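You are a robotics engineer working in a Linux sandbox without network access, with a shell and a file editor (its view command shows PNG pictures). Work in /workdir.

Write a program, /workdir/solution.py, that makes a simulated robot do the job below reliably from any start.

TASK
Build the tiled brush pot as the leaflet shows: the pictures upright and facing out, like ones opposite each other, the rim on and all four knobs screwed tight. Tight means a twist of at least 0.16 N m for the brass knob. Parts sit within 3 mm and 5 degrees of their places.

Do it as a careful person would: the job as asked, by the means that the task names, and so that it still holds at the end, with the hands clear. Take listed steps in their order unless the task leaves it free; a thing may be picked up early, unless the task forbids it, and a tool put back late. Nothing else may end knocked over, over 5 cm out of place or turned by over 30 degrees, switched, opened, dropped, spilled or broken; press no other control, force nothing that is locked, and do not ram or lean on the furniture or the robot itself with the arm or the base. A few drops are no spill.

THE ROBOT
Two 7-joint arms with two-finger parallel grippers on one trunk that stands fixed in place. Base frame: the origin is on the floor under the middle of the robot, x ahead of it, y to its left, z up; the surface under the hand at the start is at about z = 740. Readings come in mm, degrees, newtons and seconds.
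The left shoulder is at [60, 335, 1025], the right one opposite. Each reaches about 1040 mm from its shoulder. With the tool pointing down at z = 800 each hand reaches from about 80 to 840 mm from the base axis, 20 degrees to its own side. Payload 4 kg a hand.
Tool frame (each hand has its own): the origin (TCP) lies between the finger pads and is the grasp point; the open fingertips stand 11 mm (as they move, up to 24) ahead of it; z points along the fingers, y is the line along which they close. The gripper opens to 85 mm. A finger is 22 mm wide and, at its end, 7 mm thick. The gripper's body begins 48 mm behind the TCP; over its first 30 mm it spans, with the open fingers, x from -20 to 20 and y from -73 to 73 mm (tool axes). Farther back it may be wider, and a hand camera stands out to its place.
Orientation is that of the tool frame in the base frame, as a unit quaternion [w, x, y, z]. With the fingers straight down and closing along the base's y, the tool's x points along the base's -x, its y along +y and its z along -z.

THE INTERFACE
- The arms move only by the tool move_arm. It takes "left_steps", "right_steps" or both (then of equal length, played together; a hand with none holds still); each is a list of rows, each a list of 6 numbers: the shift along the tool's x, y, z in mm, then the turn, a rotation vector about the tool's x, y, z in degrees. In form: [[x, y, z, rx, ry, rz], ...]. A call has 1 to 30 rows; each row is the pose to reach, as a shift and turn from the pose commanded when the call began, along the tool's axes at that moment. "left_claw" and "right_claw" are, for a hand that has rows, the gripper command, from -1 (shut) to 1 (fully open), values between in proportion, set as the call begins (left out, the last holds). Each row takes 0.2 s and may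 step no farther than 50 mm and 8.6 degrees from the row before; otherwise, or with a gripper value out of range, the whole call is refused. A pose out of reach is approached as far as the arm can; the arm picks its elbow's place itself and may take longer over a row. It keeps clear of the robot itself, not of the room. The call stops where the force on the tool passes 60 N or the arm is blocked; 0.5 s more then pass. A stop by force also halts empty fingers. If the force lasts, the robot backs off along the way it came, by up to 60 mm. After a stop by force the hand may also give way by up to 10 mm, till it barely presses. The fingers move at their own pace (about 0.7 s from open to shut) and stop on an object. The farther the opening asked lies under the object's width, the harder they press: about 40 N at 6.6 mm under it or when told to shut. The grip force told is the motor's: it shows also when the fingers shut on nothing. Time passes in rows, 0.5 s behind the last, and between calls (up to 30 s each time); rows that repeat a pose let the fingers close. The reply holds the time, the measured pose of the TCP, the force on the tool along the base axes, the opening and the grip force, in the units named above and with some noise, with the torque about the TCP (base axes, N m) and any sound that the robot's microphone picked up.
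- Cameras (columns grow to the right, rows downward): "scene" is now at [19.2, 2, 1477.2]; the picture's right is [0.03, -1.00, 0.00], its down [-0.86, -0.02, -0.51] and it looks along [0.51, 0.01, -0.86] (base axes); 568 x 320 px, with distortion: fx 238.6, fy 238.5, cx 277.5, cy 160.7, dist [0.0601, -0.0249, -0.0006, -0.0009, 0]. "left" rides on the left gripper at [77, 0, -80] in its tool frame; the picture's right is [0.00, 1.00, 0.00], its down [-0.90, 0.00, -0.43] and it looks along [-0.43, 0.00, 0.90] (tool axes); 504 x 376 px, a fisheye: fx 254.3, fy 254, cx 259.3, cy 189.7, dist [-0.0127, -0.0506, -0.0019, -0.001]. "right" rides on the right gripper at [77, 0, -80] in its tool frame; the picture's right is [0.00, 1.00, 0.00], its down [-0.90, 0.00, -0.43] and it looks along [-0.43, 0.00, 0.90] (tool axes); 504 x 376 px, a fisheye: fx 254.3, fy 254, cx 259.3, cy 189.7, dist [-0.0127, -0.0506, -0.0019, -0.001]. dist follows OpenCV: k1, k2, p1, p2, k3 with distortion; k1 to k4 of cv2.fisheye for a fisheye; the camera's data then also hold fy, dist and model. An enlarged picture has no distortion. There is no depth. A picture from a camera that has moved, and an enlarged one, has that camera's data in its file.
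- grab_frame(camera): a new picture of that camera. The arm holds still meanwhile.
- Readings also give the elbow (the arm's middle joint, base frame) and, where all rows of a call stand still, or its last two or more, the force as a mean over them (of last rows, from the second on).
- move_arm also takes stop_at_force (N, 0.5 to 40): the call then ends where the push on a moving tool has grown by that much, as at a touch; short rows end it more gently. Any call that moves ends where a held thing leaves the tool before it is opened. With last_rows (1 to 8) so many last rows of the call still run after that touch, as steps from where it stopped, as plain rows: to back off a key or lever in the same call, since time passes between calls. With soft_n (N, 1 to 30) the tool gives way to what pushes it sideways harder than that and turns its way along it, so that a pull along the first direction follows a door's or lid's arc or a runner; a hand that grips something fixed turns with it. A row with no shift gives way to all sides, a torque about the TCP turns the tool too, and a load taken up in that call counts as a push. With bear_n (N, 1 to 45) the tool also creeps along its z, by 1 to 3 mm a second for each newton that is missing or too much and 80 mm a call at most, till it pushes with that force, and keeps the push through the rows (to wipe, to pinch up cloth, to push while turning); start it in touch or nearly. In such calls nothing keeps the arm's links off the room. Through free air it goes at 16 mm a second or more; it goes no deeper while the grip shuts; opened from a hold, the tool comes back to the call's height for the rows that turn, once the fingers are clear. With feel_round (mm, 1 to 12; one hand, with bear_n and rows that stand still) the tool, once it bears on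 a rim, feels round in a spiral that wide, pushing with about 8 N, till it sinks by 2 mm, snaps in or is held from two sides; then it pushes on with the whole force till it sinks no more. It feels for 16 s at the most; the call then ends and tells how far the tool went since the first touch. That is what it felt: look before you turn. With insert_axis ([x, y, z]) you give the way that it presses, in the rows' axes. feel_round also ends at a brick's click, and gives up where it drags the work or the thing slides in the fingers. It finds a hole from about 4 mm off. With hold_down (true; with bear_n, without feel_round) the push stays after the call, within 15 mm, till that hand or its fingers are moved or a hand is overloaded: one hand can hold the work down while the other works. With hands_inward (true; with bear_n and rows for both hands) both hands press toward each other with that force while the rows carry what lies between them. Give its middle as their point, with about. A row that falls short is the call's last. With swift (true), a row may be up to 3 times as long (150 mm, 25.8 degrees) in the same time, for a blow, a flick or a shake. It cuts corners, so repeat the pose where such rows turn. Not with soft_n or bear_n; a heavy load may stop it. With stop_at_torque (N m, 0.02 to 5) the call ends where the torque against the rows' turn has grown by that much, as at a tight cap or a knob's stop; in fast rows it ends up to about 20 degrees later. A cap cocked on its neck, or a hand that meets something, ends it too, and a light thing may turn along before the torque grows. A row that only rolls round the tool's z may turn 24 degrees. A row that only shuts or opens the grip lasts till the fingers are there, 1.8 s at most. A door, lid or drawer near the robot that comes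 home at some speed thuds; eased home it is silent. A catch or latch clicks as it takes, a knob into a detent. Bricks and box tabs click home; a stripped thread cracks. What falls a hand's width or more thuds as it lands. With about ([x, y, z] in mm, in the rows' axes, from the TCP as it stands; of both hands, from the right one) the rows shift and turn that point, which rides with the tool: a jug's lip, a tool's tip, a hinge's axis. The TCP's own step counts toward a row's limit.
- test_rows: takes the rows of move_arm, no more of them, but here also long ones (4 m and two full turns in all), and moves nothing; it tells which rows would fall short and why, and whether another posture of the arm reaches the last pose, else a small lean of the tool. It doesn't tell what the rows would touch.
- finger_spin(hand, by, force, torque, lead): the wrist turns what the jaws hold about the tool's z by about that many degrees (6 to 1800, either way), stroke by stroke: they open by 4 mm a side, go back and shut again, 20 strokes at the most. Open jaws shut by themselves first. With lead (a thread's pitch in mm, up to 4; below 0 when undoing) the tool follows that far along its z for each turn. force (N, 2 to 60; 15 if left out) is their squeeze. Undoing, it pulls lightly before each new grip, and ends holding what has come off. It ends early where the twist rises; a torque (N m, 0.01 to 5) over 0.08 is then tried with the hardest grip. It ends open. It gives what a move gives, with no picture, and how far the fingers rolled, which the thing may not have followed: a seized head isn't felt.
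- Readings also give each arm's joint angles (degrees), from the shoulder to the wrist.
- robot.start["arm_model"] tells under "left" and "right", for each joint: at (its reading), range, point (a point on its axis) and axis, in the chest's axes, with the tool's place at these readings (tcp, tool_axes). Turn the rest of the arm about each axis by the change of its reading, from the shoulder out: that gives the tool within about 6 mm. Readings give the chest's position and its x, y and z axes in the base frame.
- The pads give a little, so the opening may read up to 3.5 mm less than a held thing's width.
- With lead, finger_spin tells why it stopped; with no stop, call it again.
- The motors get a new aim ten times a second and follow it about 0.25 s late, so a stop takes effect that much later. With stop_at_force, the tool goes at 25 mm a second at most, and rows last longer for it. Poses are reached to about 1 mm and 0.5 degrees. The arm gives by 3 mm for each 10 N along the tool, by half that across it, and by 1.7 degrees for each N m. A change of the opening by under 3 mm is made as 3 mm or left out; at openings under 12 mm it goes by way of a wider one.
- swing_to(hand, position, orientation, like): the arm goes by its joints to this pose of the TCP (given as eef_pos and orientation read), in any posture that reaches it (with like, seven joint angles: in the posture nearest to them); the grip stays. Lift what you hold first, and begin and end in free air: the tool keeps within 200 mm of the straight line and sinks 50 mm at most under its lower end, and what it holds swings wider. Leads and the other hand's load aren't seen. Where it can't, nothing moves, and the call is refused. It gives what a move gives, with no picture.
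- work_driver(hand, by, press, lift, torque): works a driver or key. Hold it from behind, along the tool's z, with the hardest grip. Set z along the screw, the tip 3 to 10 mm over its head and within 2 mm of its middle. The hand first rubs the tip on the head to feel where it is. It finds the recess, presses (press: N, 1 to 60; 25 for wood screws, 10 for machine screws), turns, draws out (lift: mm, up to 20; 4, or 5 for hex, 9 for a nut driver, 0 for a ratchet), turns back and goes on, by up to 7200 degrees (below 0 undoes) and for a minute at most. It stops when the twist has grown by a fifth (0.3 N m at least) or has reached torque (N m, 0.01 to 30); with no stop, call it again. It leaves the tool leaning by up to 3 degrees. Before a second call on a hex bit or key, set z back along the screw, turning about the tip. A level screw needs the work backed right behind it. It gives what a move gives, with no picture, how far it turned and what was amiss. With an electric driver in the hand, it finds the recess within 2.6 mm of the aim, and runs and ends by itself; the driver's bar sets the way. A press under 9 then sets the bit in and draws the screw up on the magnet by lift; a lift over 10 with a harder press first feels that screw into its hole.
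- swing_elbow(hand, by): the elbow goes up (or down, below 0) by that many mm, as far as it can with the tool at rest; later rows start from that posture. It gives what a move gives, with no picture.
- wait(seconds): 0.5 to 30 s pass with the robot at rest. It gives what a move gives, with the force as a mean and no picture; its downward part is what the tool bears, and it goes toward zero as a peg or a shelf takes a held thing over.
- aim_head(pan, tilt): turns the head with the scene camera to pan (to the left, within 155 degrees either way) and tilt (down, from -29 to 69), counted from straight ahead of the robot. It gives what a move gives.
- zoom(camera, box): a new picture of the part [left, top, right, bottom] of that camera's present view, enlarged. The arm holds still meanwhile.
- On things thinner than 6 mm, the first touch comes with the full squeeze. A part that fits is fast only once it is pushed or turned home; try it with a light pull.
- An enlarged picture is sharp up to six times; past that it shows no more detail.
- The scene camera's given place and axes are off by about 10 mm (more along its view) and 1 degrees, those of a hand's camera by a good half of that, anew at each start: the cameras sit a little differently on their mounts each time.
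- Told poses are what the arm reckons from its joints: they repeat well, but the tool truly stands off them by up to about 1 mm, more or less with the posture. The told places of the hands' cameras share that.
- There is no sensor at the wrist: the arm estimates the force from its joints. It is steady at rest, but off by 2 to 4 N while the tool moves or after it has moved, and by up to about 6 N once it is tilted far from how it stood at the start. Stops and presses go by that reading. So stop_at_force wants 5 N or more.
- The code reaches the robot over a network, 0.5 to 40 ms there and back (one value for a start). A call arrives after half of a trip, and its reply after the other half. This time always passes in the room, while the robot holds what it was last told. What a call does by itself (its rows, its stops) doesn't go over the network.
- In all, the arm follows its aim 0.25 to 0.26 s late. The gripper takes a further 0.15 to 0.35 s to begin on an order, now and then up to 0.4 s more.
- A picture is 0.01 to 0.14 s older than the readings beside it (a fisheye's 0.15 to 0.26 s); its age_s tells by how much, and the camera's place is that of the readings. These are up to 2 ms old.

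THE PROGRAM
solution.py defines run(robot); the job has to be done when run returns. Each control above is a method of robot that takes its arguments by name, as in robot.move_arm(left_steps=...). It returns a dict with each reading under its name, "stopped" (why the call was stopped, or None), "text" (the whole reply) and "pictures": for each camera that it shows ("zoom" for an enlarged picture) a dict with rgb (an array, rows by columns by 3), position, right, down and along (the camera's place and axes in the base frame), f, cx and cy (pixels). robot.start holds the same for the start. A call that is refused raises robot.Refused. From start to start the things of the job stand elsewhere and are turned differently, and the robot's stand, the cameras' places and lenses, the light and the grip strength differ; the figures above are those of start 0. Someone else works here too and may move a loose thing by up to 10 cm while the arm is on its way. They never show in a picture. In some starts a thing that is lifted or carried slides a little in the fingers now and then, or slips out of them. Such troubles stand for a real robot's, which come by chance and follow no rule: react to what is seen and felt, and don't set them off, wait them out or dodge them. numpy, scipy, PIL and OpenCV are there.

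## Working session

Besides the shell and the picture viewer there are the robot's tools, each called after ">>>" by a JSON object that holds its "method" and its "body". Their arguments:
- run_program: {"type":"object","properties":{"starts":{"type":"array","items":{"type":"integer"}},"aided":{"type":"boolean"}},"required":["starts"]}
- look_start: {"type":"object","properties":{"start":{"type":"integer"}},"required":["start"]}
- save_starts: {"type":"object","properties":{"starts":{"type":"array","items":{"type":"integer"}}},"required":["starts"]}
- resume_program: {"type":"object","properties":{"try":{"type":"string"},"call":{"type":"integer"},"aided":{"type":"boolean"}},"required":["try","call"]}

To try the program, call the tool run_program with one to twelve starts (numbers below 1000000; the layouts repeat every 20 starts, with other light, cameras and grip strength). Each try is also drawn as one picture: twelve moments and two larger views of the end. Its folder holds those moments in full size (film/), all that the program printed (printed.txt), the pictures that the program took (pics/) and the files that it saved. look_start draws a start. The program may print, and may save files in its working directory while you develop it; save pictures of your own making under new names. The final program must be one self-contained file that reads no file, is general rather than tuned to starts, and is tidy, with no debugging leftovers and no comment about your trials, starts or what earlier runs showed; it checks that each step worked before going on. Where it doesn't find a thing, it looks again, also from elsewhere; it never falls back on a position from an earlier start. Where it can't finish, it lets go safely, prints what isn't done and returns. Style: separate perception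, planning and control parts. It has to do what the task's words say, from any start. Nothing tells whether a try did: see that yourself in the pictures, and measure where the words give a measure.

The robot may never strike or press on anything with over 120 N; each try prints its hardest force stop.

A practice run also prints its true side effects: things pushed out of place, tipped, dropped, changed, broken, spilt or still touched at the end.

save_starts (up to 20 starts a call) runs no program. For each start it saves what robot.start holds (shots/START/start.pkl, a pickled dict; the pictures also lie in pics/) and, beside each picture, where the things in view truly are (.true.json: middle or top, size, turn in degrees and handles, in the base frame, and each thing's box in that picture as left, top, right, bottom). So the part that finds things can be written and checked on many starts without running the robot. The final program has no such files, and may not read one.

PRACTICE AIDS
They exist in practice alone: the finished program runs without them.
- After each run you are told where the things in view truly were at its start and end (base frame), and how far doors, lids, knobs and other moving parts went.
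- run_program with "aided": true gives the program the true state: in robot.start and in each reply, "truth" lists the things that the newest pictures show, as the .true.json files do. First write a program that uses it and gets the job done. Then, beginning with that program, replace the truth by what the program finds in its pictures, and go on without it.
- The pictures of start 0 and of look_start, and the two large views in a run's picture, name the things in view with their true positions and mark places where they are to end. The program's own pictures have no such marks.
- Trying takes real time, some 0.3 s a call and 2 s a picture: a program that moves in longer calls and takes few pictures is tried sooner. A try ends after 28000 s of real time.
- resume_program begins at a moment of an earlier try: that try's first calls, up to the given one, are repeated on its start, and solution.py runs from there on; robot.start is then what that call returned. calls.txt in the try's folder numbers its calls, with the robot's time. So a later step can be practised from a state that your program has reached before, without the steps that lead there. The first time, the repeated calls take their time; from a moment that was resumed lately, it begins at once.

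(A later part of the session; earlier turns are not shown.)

```bash
cd /workdir && cat src/control.py src/regrip.py
```

```text
# ======================================================================================
# Control: moving one arm, gripping and taking pictures
# ======================================================================================

ROWS_PER_CALL = 28
ROW_SWING = 7.4
ROW_ROLL = 12.0


class Mishap(Exception):
    """A step did not go as planned; the table has to be looked at anew."""


class Refusal(Mishap):
    """The robot would not take a call, and nothing has moved."""


class Link:
    """The robot and its newest readings."""

    def __init__(self, robot):
        self.robot = robot
        self.readings = robot.start

    def call(self, name, **arguments):
        try:
            reply = getattr(self.robot, name)(**arguments)
        except self.robot.Refused as refusal:
            raise Refusal(f'{name} was refused: {refusal}') from refusal
        if 'left_eef_pos' in reply:
            self.readings = reply
        return reply


class Arm:
    def __init__(self, link, hand):
        self.link, self.hand = link, hand
        self.lens = Lens(link.readings['pictures'][hand], self.pose)
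        self.load = None  # the held part, posed in the tool frame
        self.gripped = None  # the same, as it was before any sliding
        self.lost = None  # where the last part was let go of or lost
        self.is_stuck = False  # its last move through free air fell short

    def reading(self, name):
        return self.link.readings[f'{self.hand}_{name}']

    @property
    def pose(self):
        w, x, y, z = self.reading('orientation')
        return pose(self.reading('eef_pos'), Rotation.from_quat([x, y, z, w]).as_matrix())

    @property
    def yaw(self):
        return wound_yaw(self.hand, self.pose, 180 - self.reading('joint angles')[6])

    @property
    def opening(self):
        return self.reading('grip_width')

    def gripper(self, tool=None):
        return Part('gripper', self.pose if tool is None else tool, gripper_shape(round(self.opening)))

    def carried(self, tool=None):
        """The held part in the base frame, as a list of one or none."""
        return [self.load.at((self.pose if tool is None else tool) @ self.load.pose)] if self.load else []

    def occluders(self, tool=None):
        return [self.gripper(tool), *self.carried(tool)]

    @property
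    def body(self):
        """The gripper and its load, in the tool frame."""
        return Solids(self.occluders(np.eye(4)))

    def rows(self, poses):
        steps = [inverse(self.pose) @ tool for tool in poses]
        return {f'{self.hand}_steps': [[float(value) for value in np.r_[step[:3, 3], turn_vector(step)]] for step in steps]}

    def send(self, poses, **options):
        """One call through the poses; tells why it was stopped, if it was."""
        stopped = self.link.call('move_arm', **self.rows(poses), **options)['stopped']
        if self.load and (self.opening < 2.5 or 'left the tool' in (stopped or '')):
            kind = self.load.kind
            self.release(HANDLING[kind].opening)
            raise Mishap(f'the {kind} slipped out of the fingers')
        return stopped

    def can_reach(self, goals):
        """Whether the joints would let the arm go through the poses in turn."""
        poses, yaw = [self.pose], self.yaw
        for goal in goals:
            goal_yaw = wound_yaw(self.hand, goal, winding(self.hand, goal))
            poses += rows_along([poses[-1], *line(poses[-1], yaw, goal, goal_yaw)], 200.0, 60.0)
            yaw = goal_yaw
        try:
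            return 'every row is in reach' in self.link.call('test_rows', **self.rows(poses[1:]))['text']
        except Refusal:
            return False

    def follow(self, path, step, still=0, **options):
        """Go along closely spaced poses, in as many calls as that takes."""
        rows = rows_along([self.pose, *path], step, ROW_SWING)
        size = int(np.ceil(len(rows) / np.ceil(len(rows) / ROWS_PER_CALL)))
        for first in range(0, len(rows), size):
            pause = rows[-1:] * still if first + size >= len(rows) else []
            stopped = self.send(rows[first:first + size] + pause, **options)
            if stopped:
                return stopped
        return None

    def glide(self, goal, step=20.0, still=0, **options):
        """A straight move."""
        path = line(self.pose, self.yaw, goal, self.yaw + wrap(tool_yaw(goal) - self.yaw), step / 4)
        return self.follow(path, step, still, **options)

    def feel_to(self, goal, force, step):
        """A slow straight move that ends at a touch; tells whether there was one.

        The force reading drifts as the arm moves, so a touch counts only if the tool then gets no farther.
        """
        for _ in range(6):
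            before = self.pose
            if not self.glide(goal, step, stop_at_force=force):
                return False
            if self.miss(before)[0] < 1.5:
                break
            step = 2.0 if self.reading('force')[2] > force / 2 else step
            if self.reading('force')[2] > 2 * force:
                break
        return True

    def miss(self, goal):
        return difference(goal, self.pose)

    def travel(self, goal, solids, still=2):
        """A move through free air, over whatever is in the way."""
        stretches = route(self.hand, self.pose, self.yaw, goal, self.body, solids, 32 if self.load else 20)
        if stretches is None:
            raise Mishap(f'there is no clear way for the {self.hand} arm')
        for stretch in stretches:
            sinks = self.pose[2, 3] - stretch[-1][2, 3] > 2 * flat_distance(self.pose, stretch[-1])
            stopped = self.follow(stretch, 25.0 if sinks else 42.0, still if stretch is stretches[-1] else 0)
            distance, angle = self.miss(stretch[-1])
            self.is_stuck = bool(stopped) or distance > 8 or angle > 4
            if self.is_stuck:
                raise Mishap(f'the {self.hand} arm did not arrive: {stopped or "out of reach"}')

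    def home_in(self, goal, point):
        """Come down on a pose till a point that rides with the tool is right over its place."""
        for _ in range(4):
            self.glide(goal, step=10.0)
            if np.linalg.norm((transform(self.pose, point) - transform(goal, point))[:2]) < 0.5:
                return

    def set_opening(self, width):
        if abs(width - self.opening) > 3:
            self.send([self.pose], **{f'{self.hand}_claw': float(np.clip(width / 42.5 - 1, -1, 1))})

    def take(self, part, grasp, width):
        """Come in along the fingers from just short of a grasp and shut them on the part."""
        goal, opening = part.pose @ grasp, self.opening
        if self.feel_to(goal, 8.0, 5.0) and self.miss(goal)[0] > 3:
            self.glide(backed(goal, APPROACH))
            raise Mishap(f'the fingers met something on the way to the {part.kind}')
        self.set_opening(0)
        if abs(self.opening - width) > 2:
            self.set_opening(opening)
            self.glide(backed(goal, APPROACH))
            raise Mishap(f'the fingers did not shut on the {part.kind}')
        self.load = self.gripped = part.at(centred_in_fingers(inverse(self.pose) @ part.pose, grasp))

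    def release(self, width):
        self.lost, self.load = self.carried()[0], None
        self.set_opening(width)

    def roll(self, goal, degrees, **options):
        """Turn about the tool's own axis, by about that much, while drifting to the goal."""
        path = line(self.pose, self.yaw, goal, self.yaw + degrees + wrap(tool_yaw(goal) - self.yaw - degrees))
        return self.send(rows_along([self.pose, *path], 10.0, ROW_ROLL), **options)

    def spin(self, degrees, torque, squeeze):
        """Let the wrist turn what is between the fingers; tells how far it rolled and whether it reached the torque."""
        reply = self.link.call('finger_spin', hand=self.hand, by=degrees, torque=torque, force=squeeze, lead=1.0)
        return reply['fingers rolled'], 'torque' in (reply['stopped'] or '')

    def find_flats(self, sides):
        """Try the grip at several turns of the wrist and stop just short of where it is narrowest; tells its mean width."""
        start, opening = self.pose, self.opening
        angles, widths = np.linspace(0, 360 / sides, 6, endpoint=False), []
        for angle in angles:
            self.glide(start @ upright(0, 0, 0, angle))
            self.set_opening(0)
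            widths.append(self.opening)
            self.set_opening(opening)
        narrowest = np.angle(-np.exp(1j * sides * np.radians(angles)) @ widths, deg=True) % 360 / sides
        self.glide(start @ upright(0, 0, 0, narrowest - 2.5), still=1)
        return np.mean(widths)

    @property
    def is_contorted(self):
        joints = self.reading('joint angles')
        return abs(joints[0]) > 105 or joints[1] < -5 or abs(joints[2]) > 125 or abs(joints[4]) > 120 or joints[5] < 0

    @property
    def is_askew(self):
        """Whether the elbow has drifted from its place over the line from shoulder to wrist."""
        joints = self.reading('joint angles')
        return joints[1] < 0 or abs(joints[2]) > 45

    def swing(self, goal):
        """Go by the joints to a pose in free air, arriving with the elbow up; stay if that cannot be done."""
        x, y, z, w = Rotation.from_matrix(goal[:3, :3]).as_quat()
        heading = -SIDES[self.hand] * bearing(wrist_offset(self.hand, goal))
        like = [heading, 20, 0, 90, 0, 70, 180 - winding(self.hand, goal)]
        with contextlib.suppress(Refusal):
            self.link.call('swing_to', hand=self.hand, position=goal[:3, 3].tolist(),
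                           orientation=[float(value) for value in (w, x, y, z)], like=[float(value) for value in like])

    def snap(self, box, occluders):
        return self.lens.view(self.link.call('zoom', camera=self.hand, box=box)['pictures']['zoom'], occluders)

    def picture_of(self, parts, margin, occluders):
        points = np.concatenate([transform(part.pose, part.shape.points) for part in parts])
        seen = self.lens.sees(self.pose, points, occluders)
        return self.snap(self.lens.box_around(self.pose, points[seen] if seen.any() else points, margin), occluders)

    def look_at(self, parts, margin):
        """An enlarged picture of what the gripper and its load leave in sight of the parts."""
        return self.picture_of(parts, margin, self.occluders())

    def check_load(self):
        """See how the held part lies in the fingers now; it may have slid down since it was gripped."""
        gripped = self.pose @ self.gripped.pose
        guesses = self.carried() + [self.load.at(raised(gripped, -slide))
                                    for slide in np.arange(0, HANDLING[self.load.kind].slide, 7)]
        seen = match_held(guesses, self.picture_of(guesses, 10, [self.gripper()]), self.pose)
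        if seen.found:
            self.load = self.load.at(inverse(self.pose) @ seen.motion @ self.pose @ self.load.pose)
        return seen.found


# ======================================================================================
# Planning, 2: standing up a part that has fallen
# ======================================================================================

MOST_TILT = 62.0  # of the tool
FINGER_ROOM = 10.0  # how much wider than the part the fingers open
APPROACH = 45.0
LAID_DOWN = 8.0  # the cost of leaving a part lying, to be stood up with another grip
GRAZING = 20.0  # the cost of a grip that has no room to spare
TABLE_SPOTS = list(itertools.product(range(430, 721, 58), range(-480, 401, 55)))

# Patches that the pads can take: a frame whose y axis is the closing line, the width, and half sizes along x and z
PATCHES = {
    'post': [(upright(0, 0, z, yaw), 24.0, 12, 15) for z in (18, 52, 87) for yaw in (0, 90)],
    'tile': [(upright(x, 0, z), 7.0, 14, 14) for x, z in itertools.product((-23, 0, 23), (14, 50, 84)) if x or z != 50]
    + [(upright(0, 0, z, 90), 74.5, 3.5, 12) for z in (20, 50, 80)],
    'rim': [(upright(0, 0, 0, side) @ pose((0, 47.5, 6)), 25.0, 15, 6) for side in range(0, 360, 90)],
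    'knob': [(upright(0, 0, 8.7, yaw), 21.2, 2.9, 4.6) for yaw in range(0, 180, 30)]
    + [(pose((0, 0, 9.5), turn([90, 0, 0])), 19.0, 2.5, 2.5)],
}
LYING_TURNS = {'post': range(0, 360, 90), 'tile': range(0, 360, 90), 'rim': (), 'knob': range(0, 360, 30)}
HARMLESS_DROP = {'post': 0.0, 'tile': 0.0, 'rim': 0.0, 'knob': 2.5}


@dataclass
class Regrip:
    hand: str
    width: float
    grasp: np.ndarray
    rest: np.ndarray = None


def on_table(part, rotation):
    """The part's pose, turned that way, with its middle over the origin and its lowest point on the table."""
    turned = part.at(pose(rotation=rotation))
    lowest = transform(turned.pose, part.shape.points)[:, 2].min()
    return pose((*-turned.middle[:2], TABLE_Z - lowest), rotation)


def resting_ways(part):
    """(Cost, pose) for standing upright, for lying with the top towards -x and for standing on the head."""
    lying = [(LAID_DOWN, turn([0, 0, -90]) @ turn([90, 0, 0]) @ turn(UP * yaw)) for yaw in LYING_TURNS[part.kind]]
    ways = [(0.0, np.eye(3)), *lying, (2 * LAID_DOWN, turn([180, 0, 0]))]
    return [(cost, on_table(part, rotation)) for cost, rotation in ways]


def headroom(tool, width):
    """How far the gripper stays over the table, with more to spare the farther back it is."""
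    body = gripper_shape(width).skin
    spare = 0.1 * np.maximum(fingertip_reach(width) - 12 - body[:, 2], 0)
    return float(np.min(transform(tool, body)[:, 2] - spare)) - TABLE_Z


def slanting_grasps(part):
    """(Cost, width, tool pose in the part's frame) for grips that suit the part as it lies and some way to rest it."""
    offsets = np.array(list(itertools.product(range(-12, 13, 2), [0], range(-7, 19))), float)
    ways = resting_ways(part)
    for (frame, width, half_x, half_z), angle, roll in itertools.product(PATCHES[part.kind], range(0, 360, 15), (0, 180)):
        tip = fingertip_reach(width)
        aimed = backed(frame @ pose(rotation=turn([0, angle, 0]) @ turn(UP * roll)), tip)
        pick = part.pose @ aimed
        if tool_tilt(pick) > MOST_TILT:
            continue
        grid = list(itertools.product(np.linspace(-half_x, half_x, 9), [0], np.linspace(-half_z, half_z, 9)))
        patch = transform(inverse(aimed) @ frame, grid) - offsets[:, None]
        areas = 4 * half_x * half_z * np.mean((np.abs(patch[..., 0]) < 11) & (patch[..., 2] < tip), axis=1)
        areas[headroom(pick, width) + offsets @ pick[2, :3] < 1] = 0
        lever = np.linalg.norm(transform(part.pose, frame[:3, 3]) - part.middle)
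        for _, rest in ways:
            put = rest @ aimed
            if tool_tilt(put) <= MOST_TILT:
                usable = areas * (headroom(put, width) + offsets @ put[2, :3] > 1 - HARMLESS_DROP[part.kind])
                merit = usable - 0.3 * np.linalg.norm(offsets, axis=1)
                for best in {np.argmax(merit * (offsets[:, 2] <= depth)) for depth in (np.inf, -1, -7)}:
                    if usable[best] > 15:
                        cost = 40 / usable[best] + lever / 60 + (tool_tilt(pick) / 50) ** 2
                        yield cost, width, aimed @ pose(offsets[best])
                if usable.max() > 15:
                    break


def tightness(tool, width, solids):
    """How tight it is for the opened gripper on its way down and along its fingers to a pose.

    The last stretch is made by feel, so there it may graze something if there is no other way.
    """
    body, ready = gripper_body(min(width + FINGER_ROOM, 85)), backed(tool, APPROACH)
    near = min(room(backed(tool, back), body, solids) for back in (0, 15, 30))
    if near < -2:
        return np.inf
    far = min(room(raised(ready, up), body, solids) for up in (0, 35, 70, 110))
    return np.inf if far < 3 else (max(0, 20 - min(near, far)) / 10) ** 2 + GRAZING * (near < 1.5)


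def free_spots(others):
    """(Cost, place) for the spots on the table that have room round them."""
    solids = Solids(others)
    gaps = [solids.clearance(np.array([(x, y, TABLE_Z + 5)]), 130) for x, y in TABLE_SPOTS]
    return [(((130 - gap) / 40) ** 2, np.array([x, y, TABLE_Z])) for (x, y), gap in zip(TABLE_SPOTS, gaps) if gap > 40]


def plan_rests(hand, tool, held, width, spots, solids):
    """Goes through (cost, pose) for putting down a part that is held at a pose, the best first."""
    grasp, options = inverse(held.pose), []
    for way_cost, way in resting_ways(held):
        tilt = tool_tilt(way @ grasp)
        if tilt > MOST_TILT + 4 or headroom(way @ grasp, width) < -0.5 - HARMLESS_DROP[held.kind]:
            continue
        for (cost, spot), yaw in itertools.product(spots, range(-45, 46, 30) if way_cost else range(0, 360, 30)):
            rest = upright(*spot[:2], 0, bearing(spot - shoulder(hand)) + yaw) @ way
            cost += way_cost + (tilt / 50) ** 2 + flat_distance(rest, tool) / 400
            options.append((cost, rest))

    def further_cost(rest):
        put = rest @ grasp
        cost = strain(hand, put) + strain(hand, raised(put, 60)) + abs(winding(hand, put) - winding(hand, tool)) / 300
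        if np.isinf(cost) or solids.clearance(held.at(rest).skin) < 15:
            return np.inf
        return cost + tightness(put, width, solids)

    return ranked(options, further_cost)


def plan_regrips(part, others, whim):
    """Goes through the ways to take a part from where it lies and put it down better, the best first."""
    spots, solids, itself = free_spots(others), Solids(others), Solids([part])
    options = []
    for (cost, width, grasp), hand in itertools.product(slanting_grasps(part), SIDES):
        pick = part.pose @ grasp
        cost += whim() + strain(hand, pick) + strain(hand, backed(pick, APPROACH))
        options.append((cost, Regrip(hand, width, grasp)))

    def further_cost(plan):
        pick = part.pose @ plan.grasp
        cost = np.inf if tightness(pick, plan.width, itself) > GRAZING else tightness(pick, plan.width, solids)
        if np.isinf(cost):
            return cost
        rests = plan_rests(plan.hand, pick, part.at(inverse(plan.grasp)), plan.width, spots, solids)
        rest_cost, plan.rest = next(rests, (np.inf, None))
        return cost + rest_cost

    return (plan for _, plan in ranked(options, further_cost))


def rest_as_held(hand, part, spots):
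    """Where to lower a part just as it is held, if there is no better way to put it down."""
    spot = min(spots, key=lambda option: option[0] + np.linalg.norm(option[1] - shoulder(hand)) / 100)[1]
    return shifted(on_table(part, part.pose[:3, :3]), (*spot[:2], 0))
```

```bash
cd /workdir && cat > mont.py <<'EOF'
import sys
from PIL import Image, ImageDraw
run, out, cols = sys.argv[1], sys.argv[2], int(sys.argv[3])
ids = sys.argv[4:]
W=420
ims=[]
for i in ids:
    im=Image.open(f'runs/{run}/pics/{int(i):03d}_zoom.png').convert('RGB')
    s=W/max(im.size)
    im=im.resize((int(im.width*s),int(im.height*s)))
    ImageDraw.Draw(im).text((4,4),i,fill=(255,0,0))
    ims.append(im)
H=max(im.height for im in ims)
rows=(len(ims)+cols-1)//cols
M=Image.new('RGB',(W*cols,H*rows))
for k,im in enumerate(ims): M.paste(im,((k%cols)*W,(k//cols)*H))
M.save(out)
EOF
python mont.py 039_start76 /tmp/m.png 4 265 271 272 281 285 286 299 310 322 332 344 347
```

```text
(no output)
```

View /tmp/m.png

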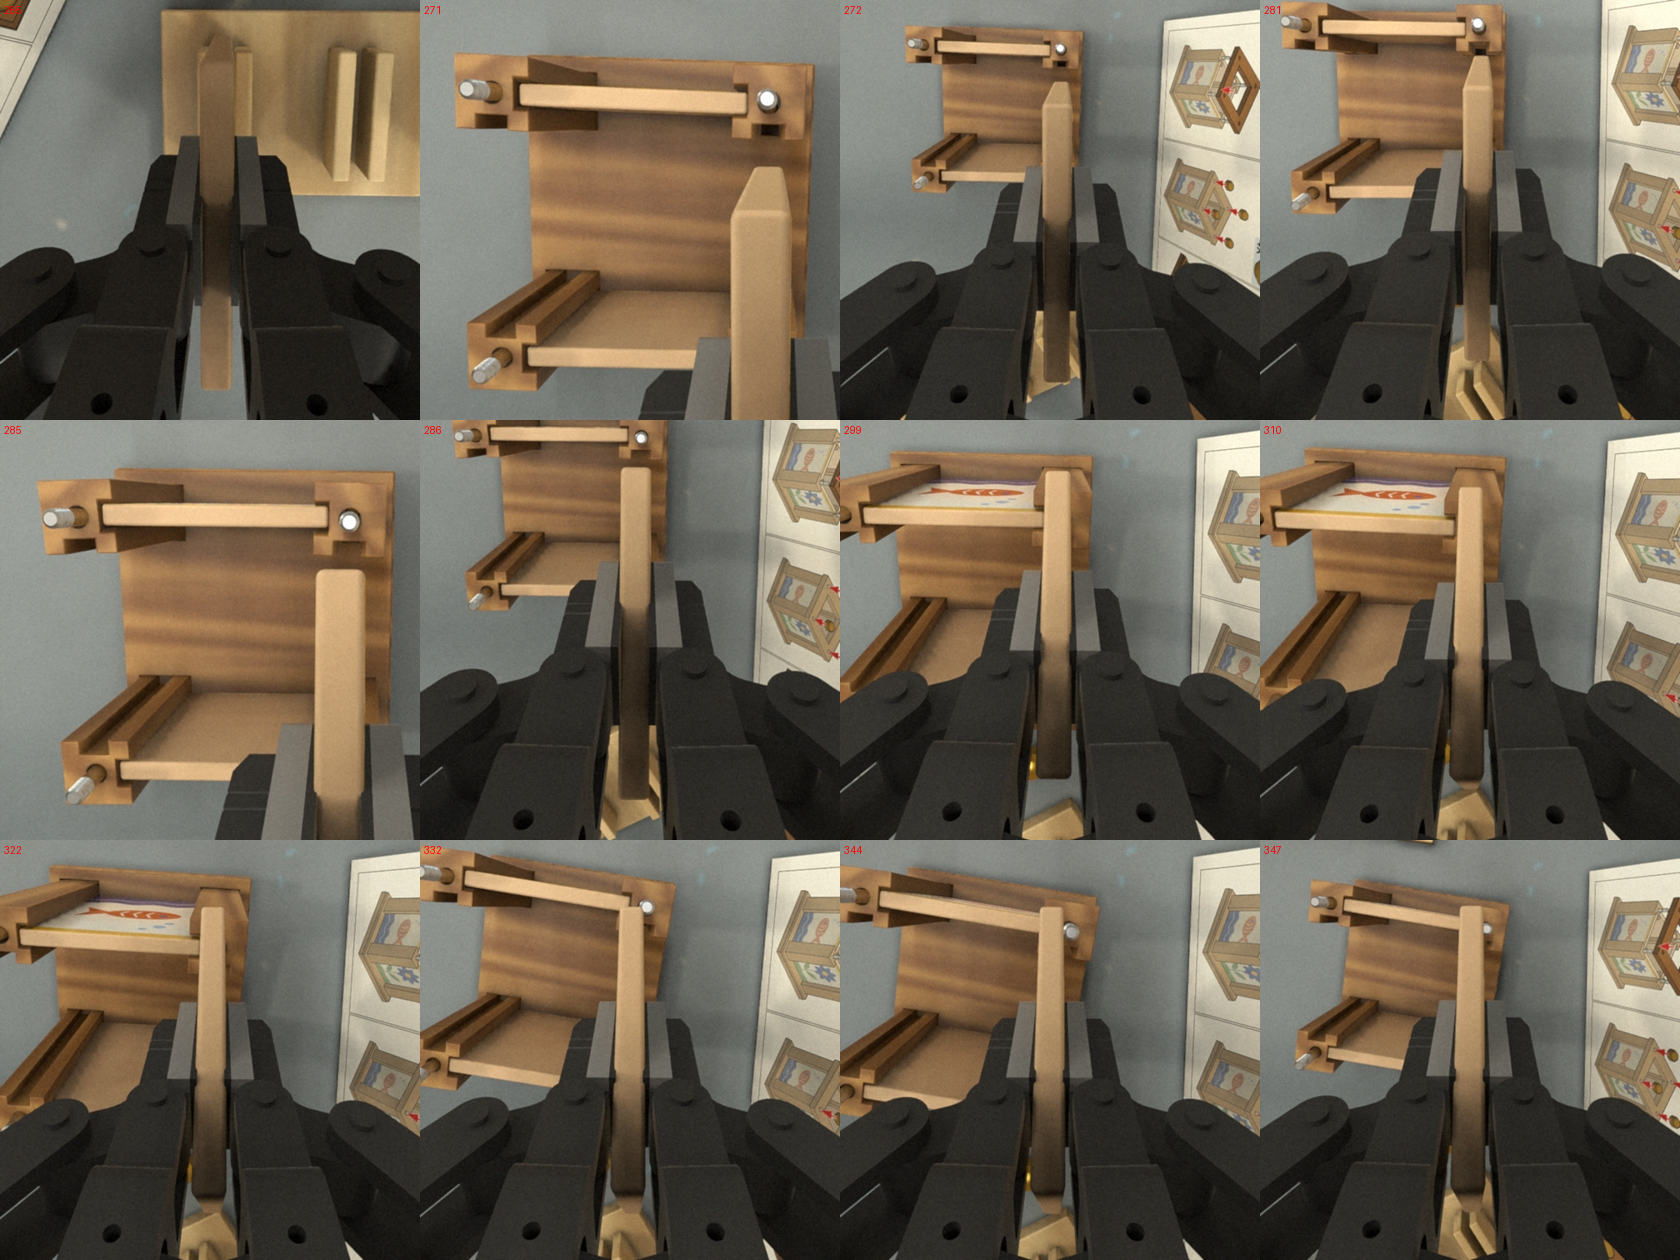

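```bash
cd /workdir && cat src/edges.py src/debug.py; cat runs/039_start76/pics/281_zoom.json
```

```text
# ======================================================================================
# Perception, 1: matching a part's edges with pictures
# ======================================================================================

# How far a part may be from where it is expected: along x, y, z, then about x, y, z
ON_TABLE = (6.0, 6.0, 0.7, 0.1, 0.1, 4.0)
UNMOVED = (2.0, 2.0, 0.7, 0.1, 0.1, 1.0)
IN_HOLDER = (4.0, 4.0, 1.0, 1.0, 1.0, 4.0)
IN_FINGERS = (1.2, 1.0, 3.0, 0.5, 0.7, 0.7)
SLIPPED = (3.0, 1.0, 7.0, 2.0, 3.0, 1.5)
ON_ROD = (1.5, 1.5, 2.0, 2.0, 2.0, 4.0)
ANY_WAY = (6.0, 6.0, 5.0, 1.0, 1.0, 3.0)

# Brightness and two colour differences; wood and table often differ only in colour
CONTRASTS = np.array([[0.3, 0.5, 0.2], [0.8, 0.0, -0.8], [0.4, -0.8, 0.4]])


@dataclass(eq=False)
class View:
    """An undistorted picture from a hand's camera."""
    image: np.ndarray
    camera: np.ndarray
    focal: float
    centre: np.ndarray
    hand: list  # the gripper and its load

    @property
    def eye(self):
        return self.camera[:3, 3]

    def project(self, points):
        """Pixel positions, and whether they are in the picture."""
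        local = transform(inverse(self.camera), points)
        pixels = self.focal * local[..., :2] / np.maximum(local[..., 2:], 1.0) + self.centre
        size = np.array(self.image.shape[1::-1])
        return pixels, (local[..., 2] > 1) & np.all((pixels > 1) & (pixels < size - 2), axis=-1)

    def sample(self, points, layer=None):
        """Values of the picture, or of a layer of the same size, at a two-dimensional array of points."""
        pixels = self.project(points)[0].astype(np.float32)
        return cv2.remap(self.image if layer is None else layer, pixels[..., 0], pixels[..., 1],
                         cv2.INTER_LINEAR, borderMode=cv2.BORDER_REPLICATE)

    def shows(self, points, others=()):
        return self.project(points)[1] & ~Solids([*self.hand, *others]).hide(points, self.eye, 0.5)


class Lens:
    """A hand's fisheye camera: where it sits on the tool and what it can see."""

    def __init__(self, picture, tool):
        self.mount = inverse(tool) @ self.told_pose(picture)
        self.error = np.eye(4)
        self.focal, self.centre = picture['f'], np.array([picture['cx'], picture['cy']])
        self.distortion = np.array(picture['dist'])
        self.size = np.array(picture['rgb'].shape[1::-1])

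    @staticmethod
    def told_pose(picture):
        axes = np.column_stack([picture[name] for name in ('right', 'down', 'along')])
        return pose(picture['position'], Rotation.from_matrix(axes).as_matrix())

    def pixels(self, tool, points):
        local = transform(inverse(tool @ self.mount @ self.error), points)
        radius = np.linalg.norm(local[:, :2], axis=1, keepdims=True)
        angle = np.minimum(np.arctan2(radius, local[:, 2:]), 1.2)
        angle = angle * (1 + angle ** (2 * np.arange(1, 5)) @ self.distortion[:4, None])
        return self.centre + self.focal * angle * unit(local[:, :2])

    def sees(self, tool, points, others):
        pixels = self.pixels(tool, points)
        inside = np.all((pixels > 5) & (pixels < self.size - 5) & (np.abs(pixels - self.centre) < 190), axis=1)
        return inside & ~Solids(others).hide(points, (tool @ self.mount @ self.error)[:3, 3], 0.5)

    def box_around(self, tool, points, margin):
        """The piece of the picture that holds the points, with a margin in millimetres."""
        around = (points[:, None] + margin * np.r_[np.eye(3), -np.eye(3)]).reshape(-1, 3)
        pixels = np.clip(self.pixels(tool, around), np.maximum(self.centre - 190, 0), np.minimum(self.centre + 190, self.size))
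        half = min(max(42, np.ptp(pixels, axis=0).max() / 2), self.size.min() / 2)
        middle = np.clip((pixels.min(0) + pixels.max(0)) / 2, half, self.size - half)
        return [int(value) for value in np.r_[middle - half, middle + half]]

    def view(self, picture, hand):
        return View(picture['rgb'].astype(np.float32), self.told_pose(picture) @ self.error, picture['f'],
                    np.array([picture['cx'], picture['cy']]), hand)


@dataclass
class Edges:
    """Visible edge points, and the contrast met at a row of offsets across each of them."""
    points: np.ndarray
    normals: np.ndarray
    grain: np.ndarray  # millimetres per pixel
    offsets: np.ndarray
    contrast: np.ndarray

    @property
    def tolerance(self):
        return np.hypot(0.25, 0.8 * self.grain)

    def slopes(self, frame):
        """How far each point moves across its edge for each small shift and turn of the frame."""
        points, normals = transform(inverse(frame), self.points), self.normals @ frame[:3, :3]
        return np.c_[normals, np.radians(np.cross(points, normals))]

    def nearest(self, expected, spread):
        """Offset and contrast of the best edge near the expected offset."""
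        c = self.contrast
        peaks = (c[:, 1:-1] >= c[:, :-2]) & (c[:, 1:-1] > c[:, 2:])
        nearness = np.exp(-0.5 * ((self.offsets[1:-1] - expected[:, None]) / spread[:, None]) ** 2)
        best = np.argmax(peaks * c[:, 1:-1] * nearness, axis=1) + 1
        rows = np.arange(len(c))
        before, at, after = (c[rows, best + k] for k in (-1, 0, 1))
        between = np.clip(0.5 * (before - after) / np.minimum(before - 2 * at + after, -1e-6), -0.5, 0.5)
        return self.offsets[best] + between * (self.offsets[1] - self.offsets[0]), at * peaks[rows, best - 1]

    def support(self, expected):
        """How much more contrast lies at the expected offsets than a little beside them."""
        agreement = []
        for aside in (0.0, -2.5, 2.5):
            aim = expected + aside * self.tolerance
            offsets, contrast = self.nearest(aim, self.tolerance)
            agreement.append(np.mean(contrast * np.exp(-0.5 * ((offsets - aim) / (0.8 * self.tolerance)) ** 2)))
        return float(agreement[0] - np.mean(agreement[1:]))


@dataclass
class Match:
    motion: np.ndarray  # takes the parts from where they were expected to where they are
    support: float  # how clearly the pictures show their edges there, from about 0 to 1

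    @property
    def found(self):
        return self.support > 0.25


def visible_edges(parts, view, others):
    points = np.concatenate([transform(part.pose, part.shape.points) for part in parts])
    tangents = np.concatenate([part.shape.tangents @ part.pose[:3, :3].T for part in parts])
    faces = np.concatenate([part.shape.faces @ part.pose[:3, :3].T for part in parts])
    sharp = np.concatenate([part.shape.sharp for part in parts])
    sight = unit(view.eye - points)
    facing = np.einsum('nkj,nj->nk', faces, sight) > 0
    normals = np.cross(tangents, sight)
    keep = np.where(sharp, facing.any(1), facing[:, 0] != facing[:, 1]) & (np.linalg.norm(normals, axis=1) > 0.15)
    keep[keep] = view.shows(points[keep], others) & ~Solids(parts).hide(points[keep], view.eye, -0.4)
    return points[keep], unit(normals[keep]), np.cross(sight, unit(normals))[keep]


def read_edges(parts, views, others, reach):
    offsets = np.linspace(-reach, reach, 81)
    step = offsets[1] - offsets[0]
    rows = []
    for view in views:
        points, normals, tangents = visible_edges(parts, view, others)
        if len(points) == 0:
            continue
        grain = transform(inverse(view.camera), points)[:, 2] / view.focal
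        across = points[:, None] + offsets[:, None] * normals[:, None]
        colours = np.mean([view.sample(across + (k * grain[:, None] * tangents)[:, None]) for k in (-2, 0, 2)], axis=0)
        blur = max(0.8, np.median(grain) / step, 0.1 / step)
        change = ndimage.gaussian_filter1d(colours @ CONTRASTS.T, blur, axis=1, order=1, mode='nearest')
        level = ndimage.gaussian_filter1d(colours.mean(2), 6 * blur, axis=1, mode='nearest')
        strength = np.linalg.norm(change, axis=2) * blur / (level + 25)
        strength = np.maximum(strength - 0.7 * ndimage.gaussian_filter1d(strength, 4 * blur, axis=1, mode='nearest'), 0)
        rows.append((points, normals, grain, strength / (strength + 0.02)))
    if not rows:
        return None
    points, normals, grain, contrast = (np.concatenate(column) for column in zip(*rows))
    return Edges(points, normals, grain, offsets, contrast)


def search_motion(edges, frame, slack, so_far, scales):
    """The motion, within the slack, that lays the edges on the most contrast; searched ever more finely."""
    random = np.random.default_rng(0)
    chosen = random.permutation(len(edges.points))[:400]
    slopes, contrast = edges.slopes(frame)[chosen], edges.contrast[chosen]
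    step = edges.offsets[1] - edges.offsets[0]
    best = np.zeros((1, 6))
    for scale in scales:
        spread = np.linalg.inv(6 * slopes.T @ slopes / len(slopes) / scale ** 2 + np.diag(slack ** -2))
        tries = best[random.integers(len(best), size=2000)] + random.multivariate_normal(np.zeros(6), spread, 2000)
        tries = np.r_[best, tries]
        smooth = ndimage.gaussian_filter1d(contrast, max(0.7, min(1.5, 0.25 * scale) / step), axis=1, mode='constant')
        smooth = np.pad(smooth, ((0, 0), (1, 1)))
        columns = np.clip(np.rint((tries @ slopes.T - edges.offsets[0]) / step).astype(int) + 1, 0, smooth.shape[1] - 1)
        likelihood = np.exp(-0.01 * np.sum(((so_far + tries) / slack) ** 2, axis=1))
        best = tries[np.argsort(-smooth[np.arange(len(slopes)), columns].mean(1) * likelihood)[:30]]
    return best[0]


def refine_motion(edges, frame, slack, so_far):
    """A robust least-squares step onto the nearest edges, and how well it lands on them."""
    slopes, tolerance = edges.slopes(frame), edges.tolerance
    motion = np.zeros(6)
    for spread in (1.5, 1.0, 1.0):
        offsets, contrast = edges.nearest(slopes @ motion, 1.5 * spread * tolerance)
        misfit = (offsets - slopes @ motion) / tolerance
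        weights = contrast / (1 + (misfit / spread) ** 2) ** 2 / tolerance ** 2 * min(1.0, 100 / len(offsets))
        motion = np.linalg.solve(slopes.T @ (weights[:, None] * slopes) + np.diag(slack ** -2),
                                 slopes.T @ (weights * offsets) - so_far / slack ** 2)
    return motion, edges.support(slopes @ motion)


def support(parts, views, others):
    """How clearly the views show the parts' edges just where they are."""
    edges = read_edges(parts, views, others, 3.5)
    return edges.support(np.zeros(len(edges.points))) if edges else 0.0


def match(parts, views, slack, others=(), frame=None):
    """Move the parts as one body, about the frame, till their edges lie on those in the views."""
    slack = np.array(slack, float)
    frame = pose(parts[0].middle, parts[0].pose[:3, :3]) if frame is None else frame
    step, clearness = np.zeros(6), 0.0
    for reach, scales in ((2.5 * slack[:3].max() + 2, (30, 3, 1.5, 0.8)), (3.5, (1.2, 0.8, 0.5, 0.25)), (3.5, None)):
        moved = frame @ pose(step[:3], turn(step[3:]))
        edges = read_edges([part.at(moved @ inverse(frame) @ part.pose) for part in parts], views, others, reach)
        if edges is None or len(edges.points) < 15:
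            return Match(np.eye(4), 0.0)
        pivot = pose(moved[:3, 3], frame[:3, :3])
        if scales:
            step = step + search_motion(edges, pivot, slack, step, scales)
        else:
            change, clearness = refine_motion(edges, pivot, slack, step)
            step = step + change
    return Match(frame @ pose(step[:3], turn(step[3:])) @ inverse(frame), clearness)


def clearest(matches):
    """The first of the matches, unless a later one is clearly better."""
    best = None
    for seen in matches:
        if best is None or seen.support > best.support + 0.06:
            best = seen
    return best


def match_near_first(parts, views, slacks, others=(), frame=None):
    return clearest(match(parts, views, slack, others, frame) for slack in slacks)


def match_held(guesses, view, tool):
    """The motion from the first guess to where the view shows a held part, which may be near any of the guesses."""
    def near(guess, slack):
        seen = match([guess], [view], slack, frame=tool)
        return replace(seen, motion=seen.motion @ guess.pose @ inverse(guesses[0].pose))

    others = [near(guess, SLIPPED) for guess in guesses]
    return clearest([near(guesses[0], IN_FINGERS), max(others, key=lambda seen: seen.support)])


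def camera_error(views, poses):
    """How a camera really sits against its told place, from the poses that it saw of the pot's base."""
    centre = pose(UP * ROD_TIP / 2)

    def misfit(guess):
        error, base = pose(guess[:3], turn(guess[3:6])), upright(*guess[6:]) @ centre
        rows = [guess[:3] / 6, guess[3:6] / 1.0, [(guess[8] - TABLE_Z) / 0.3]]
        for view, seen in zip(views, poses):
            off = inverse(base) @ view.camera @ error @ inverse(view.camera) @ seen @ centre
            rows += [off[:3, 3] / 0.5, turn_vector(off) / 0.15]
        return np.concatenate(rows)

    start = np.r_[np.zeros(6), poses[0][:2, 3], TABLE_Z, yaw_of(poses[0])]
    result = least_squares(misfit, start, loss='soft_l1')
    return pose(result.x[:3], turn(result.x[3:6])), upright(*result.x[6:]), float(np.sqrt(np.mean(result.fun ** 2)))


def calibration(views, base, others):
    """A camera's error and the true pose of the base, from views all round it; None if they do not agree.

    What the first views tell of the error helps to find the base in the others.
    """
    error, misfit, poses = np.eye(4), np.inf, {}
    for view in views + views:
        corrected = replace(view, camera=view.camera @ error)
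        seen = match([base], [corrected], ANY_WAY, others)
        poses.pop(view, None)
        if seen.found:
            poses[view] = view.camera @ inverse(corrected.camera) @ seen.motion @ base.pose
            error, base_pose, misfit = camera_error(list(poses), list(poses.values()))
            base = base.at(base_pose)
    return (error, base.pose) if len(poses) >= len(views) - 1 and misfit < 1.5 else None


# ---- development only ----
import pickle, time, traceback, sys
np.set_printoptions(precision=1, suppress=True, linewidth=200)
LOG = open('log.txt', 'w'); STATE = dict(t=0, truth=[], views=[], fits=[], link=None, n=0)
KIND = {'pot base': 'base', 'grooved post': 'post', 'tall fish tile': 'tile', 'tall flower tile': 'tile', 'square rim': 'rim', 'brass knob': 'knob', 'peg stand': 'stand', 'tile rack': 'rack'}
import warnings
def log(*a): print(f"[{STATE['n']}|{STATE['t']:.0f}]", *a, file=LOG, flush=True)
_print = print
def print(*a, **k):
    if 'file' not in k and sys.exc_info()[0] and not issubclass(sys.exc_info()[0], Mishap): log(traceback.format_exc())
    if 'file' not in k: log('PRINT', *a); a = (f"[{STATE['n']}|{STATE['t']:.0f}]",) + a
    _print(*a, **k)
def near(r, p):
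    ts = [t for t in r.get('truth') or [] if KIND.get(t['name']) in ('post', 'tile', 'rim', 'knob') and np.linalg.norm(t['centre'][:2] - p[:2]) < (55 if 'rim' in t['name'] else 14) and abs(t['centre'][2] - p[2]) < 70]
    t = min(ts, key=lambda t: np.linalg.norm(t['centre'] - p)) if ts else None
    base = [b['yaw'] for b in r.get('truth') or [] if b['name'] == 'pot base']
    return f"| {KIND[t['name']]} {t['centre'] - p} z{t['foot_top_z'][0]:.0f} y{t['yaw']:.0f} t{t['tilt']} base{base}" if t else ''
_call = Link.call
def call(self, name, **k):
    r = _call(self, name, **k); STATE['n'] += 1
    STATE['t'] = self.readings['t']
    if r.get('truth'): STATE['truth'] = r['truth']
    extra = [l[:170] for l in r['text'].split('\n') if not l.startswith(('t:', 'left_', 'right_', 'chest', 'head ', 'left joints', 'right joints', 'truth')) and 'times; it has' not in l and 'changed by as much' not in l]
    hand = k.get('hand') or ('left' if 'left_steps' in k else 'right' if 'right_steps' in k else None)
    if hand and 'left_eef_pos' in r:
        g = lambda n: np.array(r[f'{hand}_{n}'])
        log('     ', name[:6], hand[0], len(k.get(hand + '_steps', [])), {a: b for a, b in k.items() if 'steps' not in a and a not in ('hand', 'like', 'position', 'orientation')}, g('eef_pos'), 'F', g('force'), 'w', g('grip_width'), 'g', g('grip_force').round(), 'j', g('joint angles').astype(int), 'Mz', g('moment')[2], 'STOP' if r['stopped'] else '', near(r, g('eef_pos')))
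    if extra: log('   !', name, extra)
    return r
Link.call = call
_snap = Arm.snap
def snap(self, box, occ):
    v = _snap(self, box, occ); v.id = len(STATE['views'])
    STATE['views'].append(dict(png=cv2.imencode('.jpg', v.image.astype(np.uint8), [cv2.IMWRITE_JPEG_QUALITY, 97, cv2.IMWRITE_JPEG_SAMPLING_FACTOR, cv2.IMWRITE_JPEG_SAMPLING_FACTOR_444])[1], camera=v.camera, focal=v.focal, centre=v.centre, tool=self.pose, hand=self.hand, width=self.opening,
        load=[(p.kind, p.pose) for p in occ[1:]], truth=STATE['truth'], n=STATE['n'], t=STATE['t'], ref=v if v.id < 20 else None))
    return v
Arm.snap = snap
_match = match
def vid(v): return v.id if hasattr(v, 'id') else next((i for i, s in enumerate(STATE['views']) if s['ref'] and s['ref'].image is v.image), -1)
def match(parts, views, slack, others=(), frame=None, **k):
    m = _match(parts, views, slack, others, frame, **k)
    p = parts[0]; q = p.at(m.motion @ p.pose); note = ''
    ts = [t for t in STATE['truth'] if KIND.get(t['name']) == p.kind]
    if ts and len(views) == 1:
        t = min(ts, key=lambda t: np.linalg.norm(t['centre'] - q.middle)); note = f"vs truth {q.middle - t['centre']} yaw {wrap(yaw_of(q.pose) - t['yaw']):.1f}"
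    who = sys._getframe(1).f_code.co_name; who = {'match_near_first': sys._getframe(2).f_code.co_name, '<genexpr>': sys._getframe(3).f_code.co_name + '/' + sys._getframe(4).f_code.co_name, 'fitted': sys._getframe(2).f_code.co_name}.get(who, who)
    log(f"  fit#{len(STATE['fits'])} {who} {p.kind}x{len(parts)} v{vid(views[0])}x{len(views)} s{m.support:.2f} d{q.middle - p.middle} r{turn_vector(m.motion)}", note)
    STATE['fits'].append(dict(who=who, parts=[(a.kind, a.pose.copy()) for a in parts], views=[vid(v) for v in views], slack=slack, others=[(a.kind, a.pose.copy()) for a in others if a.kind in SHAPES], frame=frame, motion=m.motion, support=m.support))
    return m
def traced(cls, name, show=lambda *a: ''):
    f = getattr(cls, name); static = isinstance(cls.__dict__[name], staticmethod)
    def g(*a, **k):
        log('>', name, show(*a)); r = f(*a, **k); log('<', name, r if isinstance(r, (bool, np.bool_)) else ''); return r
    setattr(cls, name, staticmethod(g) if static else g)
for n in ('take_stock', 'calibrate', 'inspect'): traced(Bench, n)
traced(Bench, 'search', lambda s, k, v: (k, s.missing(k)))
show = lambda p: f"{p.kind} {p.picture} {p.middle} tilt {tilt_of(p.pose):.0f}"
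traced(Bench, 'examine', lambda s, p: show(p))
traced(Builder, 'set_right', lambda s, p: show(p))
traced(Builder, 'put_down')
_rec = recognise
def recognise(g, v, o):
    p = _rec(g, v, o); ts = [t for t in STATE['truth'] if KIND.get(t['name']) == g.kind]
    t = min(ts, key=lambda t: np.linalg.norm(t['centre'] - (p or g).middle)) if ts else None
    log('REC', show(p) if p else None, [x.id for x in v], '| truth', t and (t['name'], t['centre'], t['tilt'], t['yaw'])); return p
traced(Builder, 'do_step', lambda s, *a: a)
traced(Builder, 'pick', lambda s, t: (t.hand, t.part.kind, t.part.pose[:3, 3], t.place, 'tilt', round(tilt_of(t.grasp @ pose(rotation=POINT_DOWN)))))
traced(Builder, 'mount')
traced(Builder, 'screw', lambda s, p: (p, s.knobs[p]))
_lower = Builder.lower
def lower(arm, seat, nudges):
    r = _lower(arm, seat, nudges); log('GAP', arm.load.kind, r, round(arm.carried()[0].pose[2, 3] - seat[2, 3], 1), len(nudges)); return r
Builder.lower = staticmethod(lower)
_home = Arm.home_in
def home_in(self, goal, point):
    _home(self, goal, point); log('   homed', transform(self.pose, point) - transform(goal, point), 'ang', turn_vector(self.pose @ inverse(goal)))
Arm.home_in = home_in
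_run = run
def run(robot):
    STATE['truth'] = robot.start.get('truth') or []
    try: _run(robot)
    except Exception: log(traceback.format_exc()); _print(traceback.format_exc()[-900:])
    for v in STATE['views']:
        r = v.pop('ref')
        if r: v['camera'] = r.camera
    pickle.dump(dict(views=STATE['views'], fits=STATE['fits']), open('dbg.pkl', 'wb'))
    _print('end t', STATE['t'], 'calls', STATE['n'], 'pictures', len(STATE['views']), 'cpu', round(time.process_time()), 'MB', __import__('resource').getrusage(0).ru_maxrss // 1000)
_linit = Link.__init__
def linit(self, robot):
    _linit(self, robot)
    self.readings = dict(self.readings); self.readings['pictures'] = {h: self.readings['pictures'].get(h) or robot.grab_frame(camera=h)['pictures'][h] for h in SIDES}
Link.__init__ = linit
{"position": [552.6, 132.3, 1081.3], "right": [1.0, -0.0063, 0.0022], "down": [-0.0066, -0.9916, 0.1296], "along": [0.0014, -0.1297, -0.9916], "f": 506.3, "cx": 270.1, "cy": 146.9, "age_s": 0.193}
```

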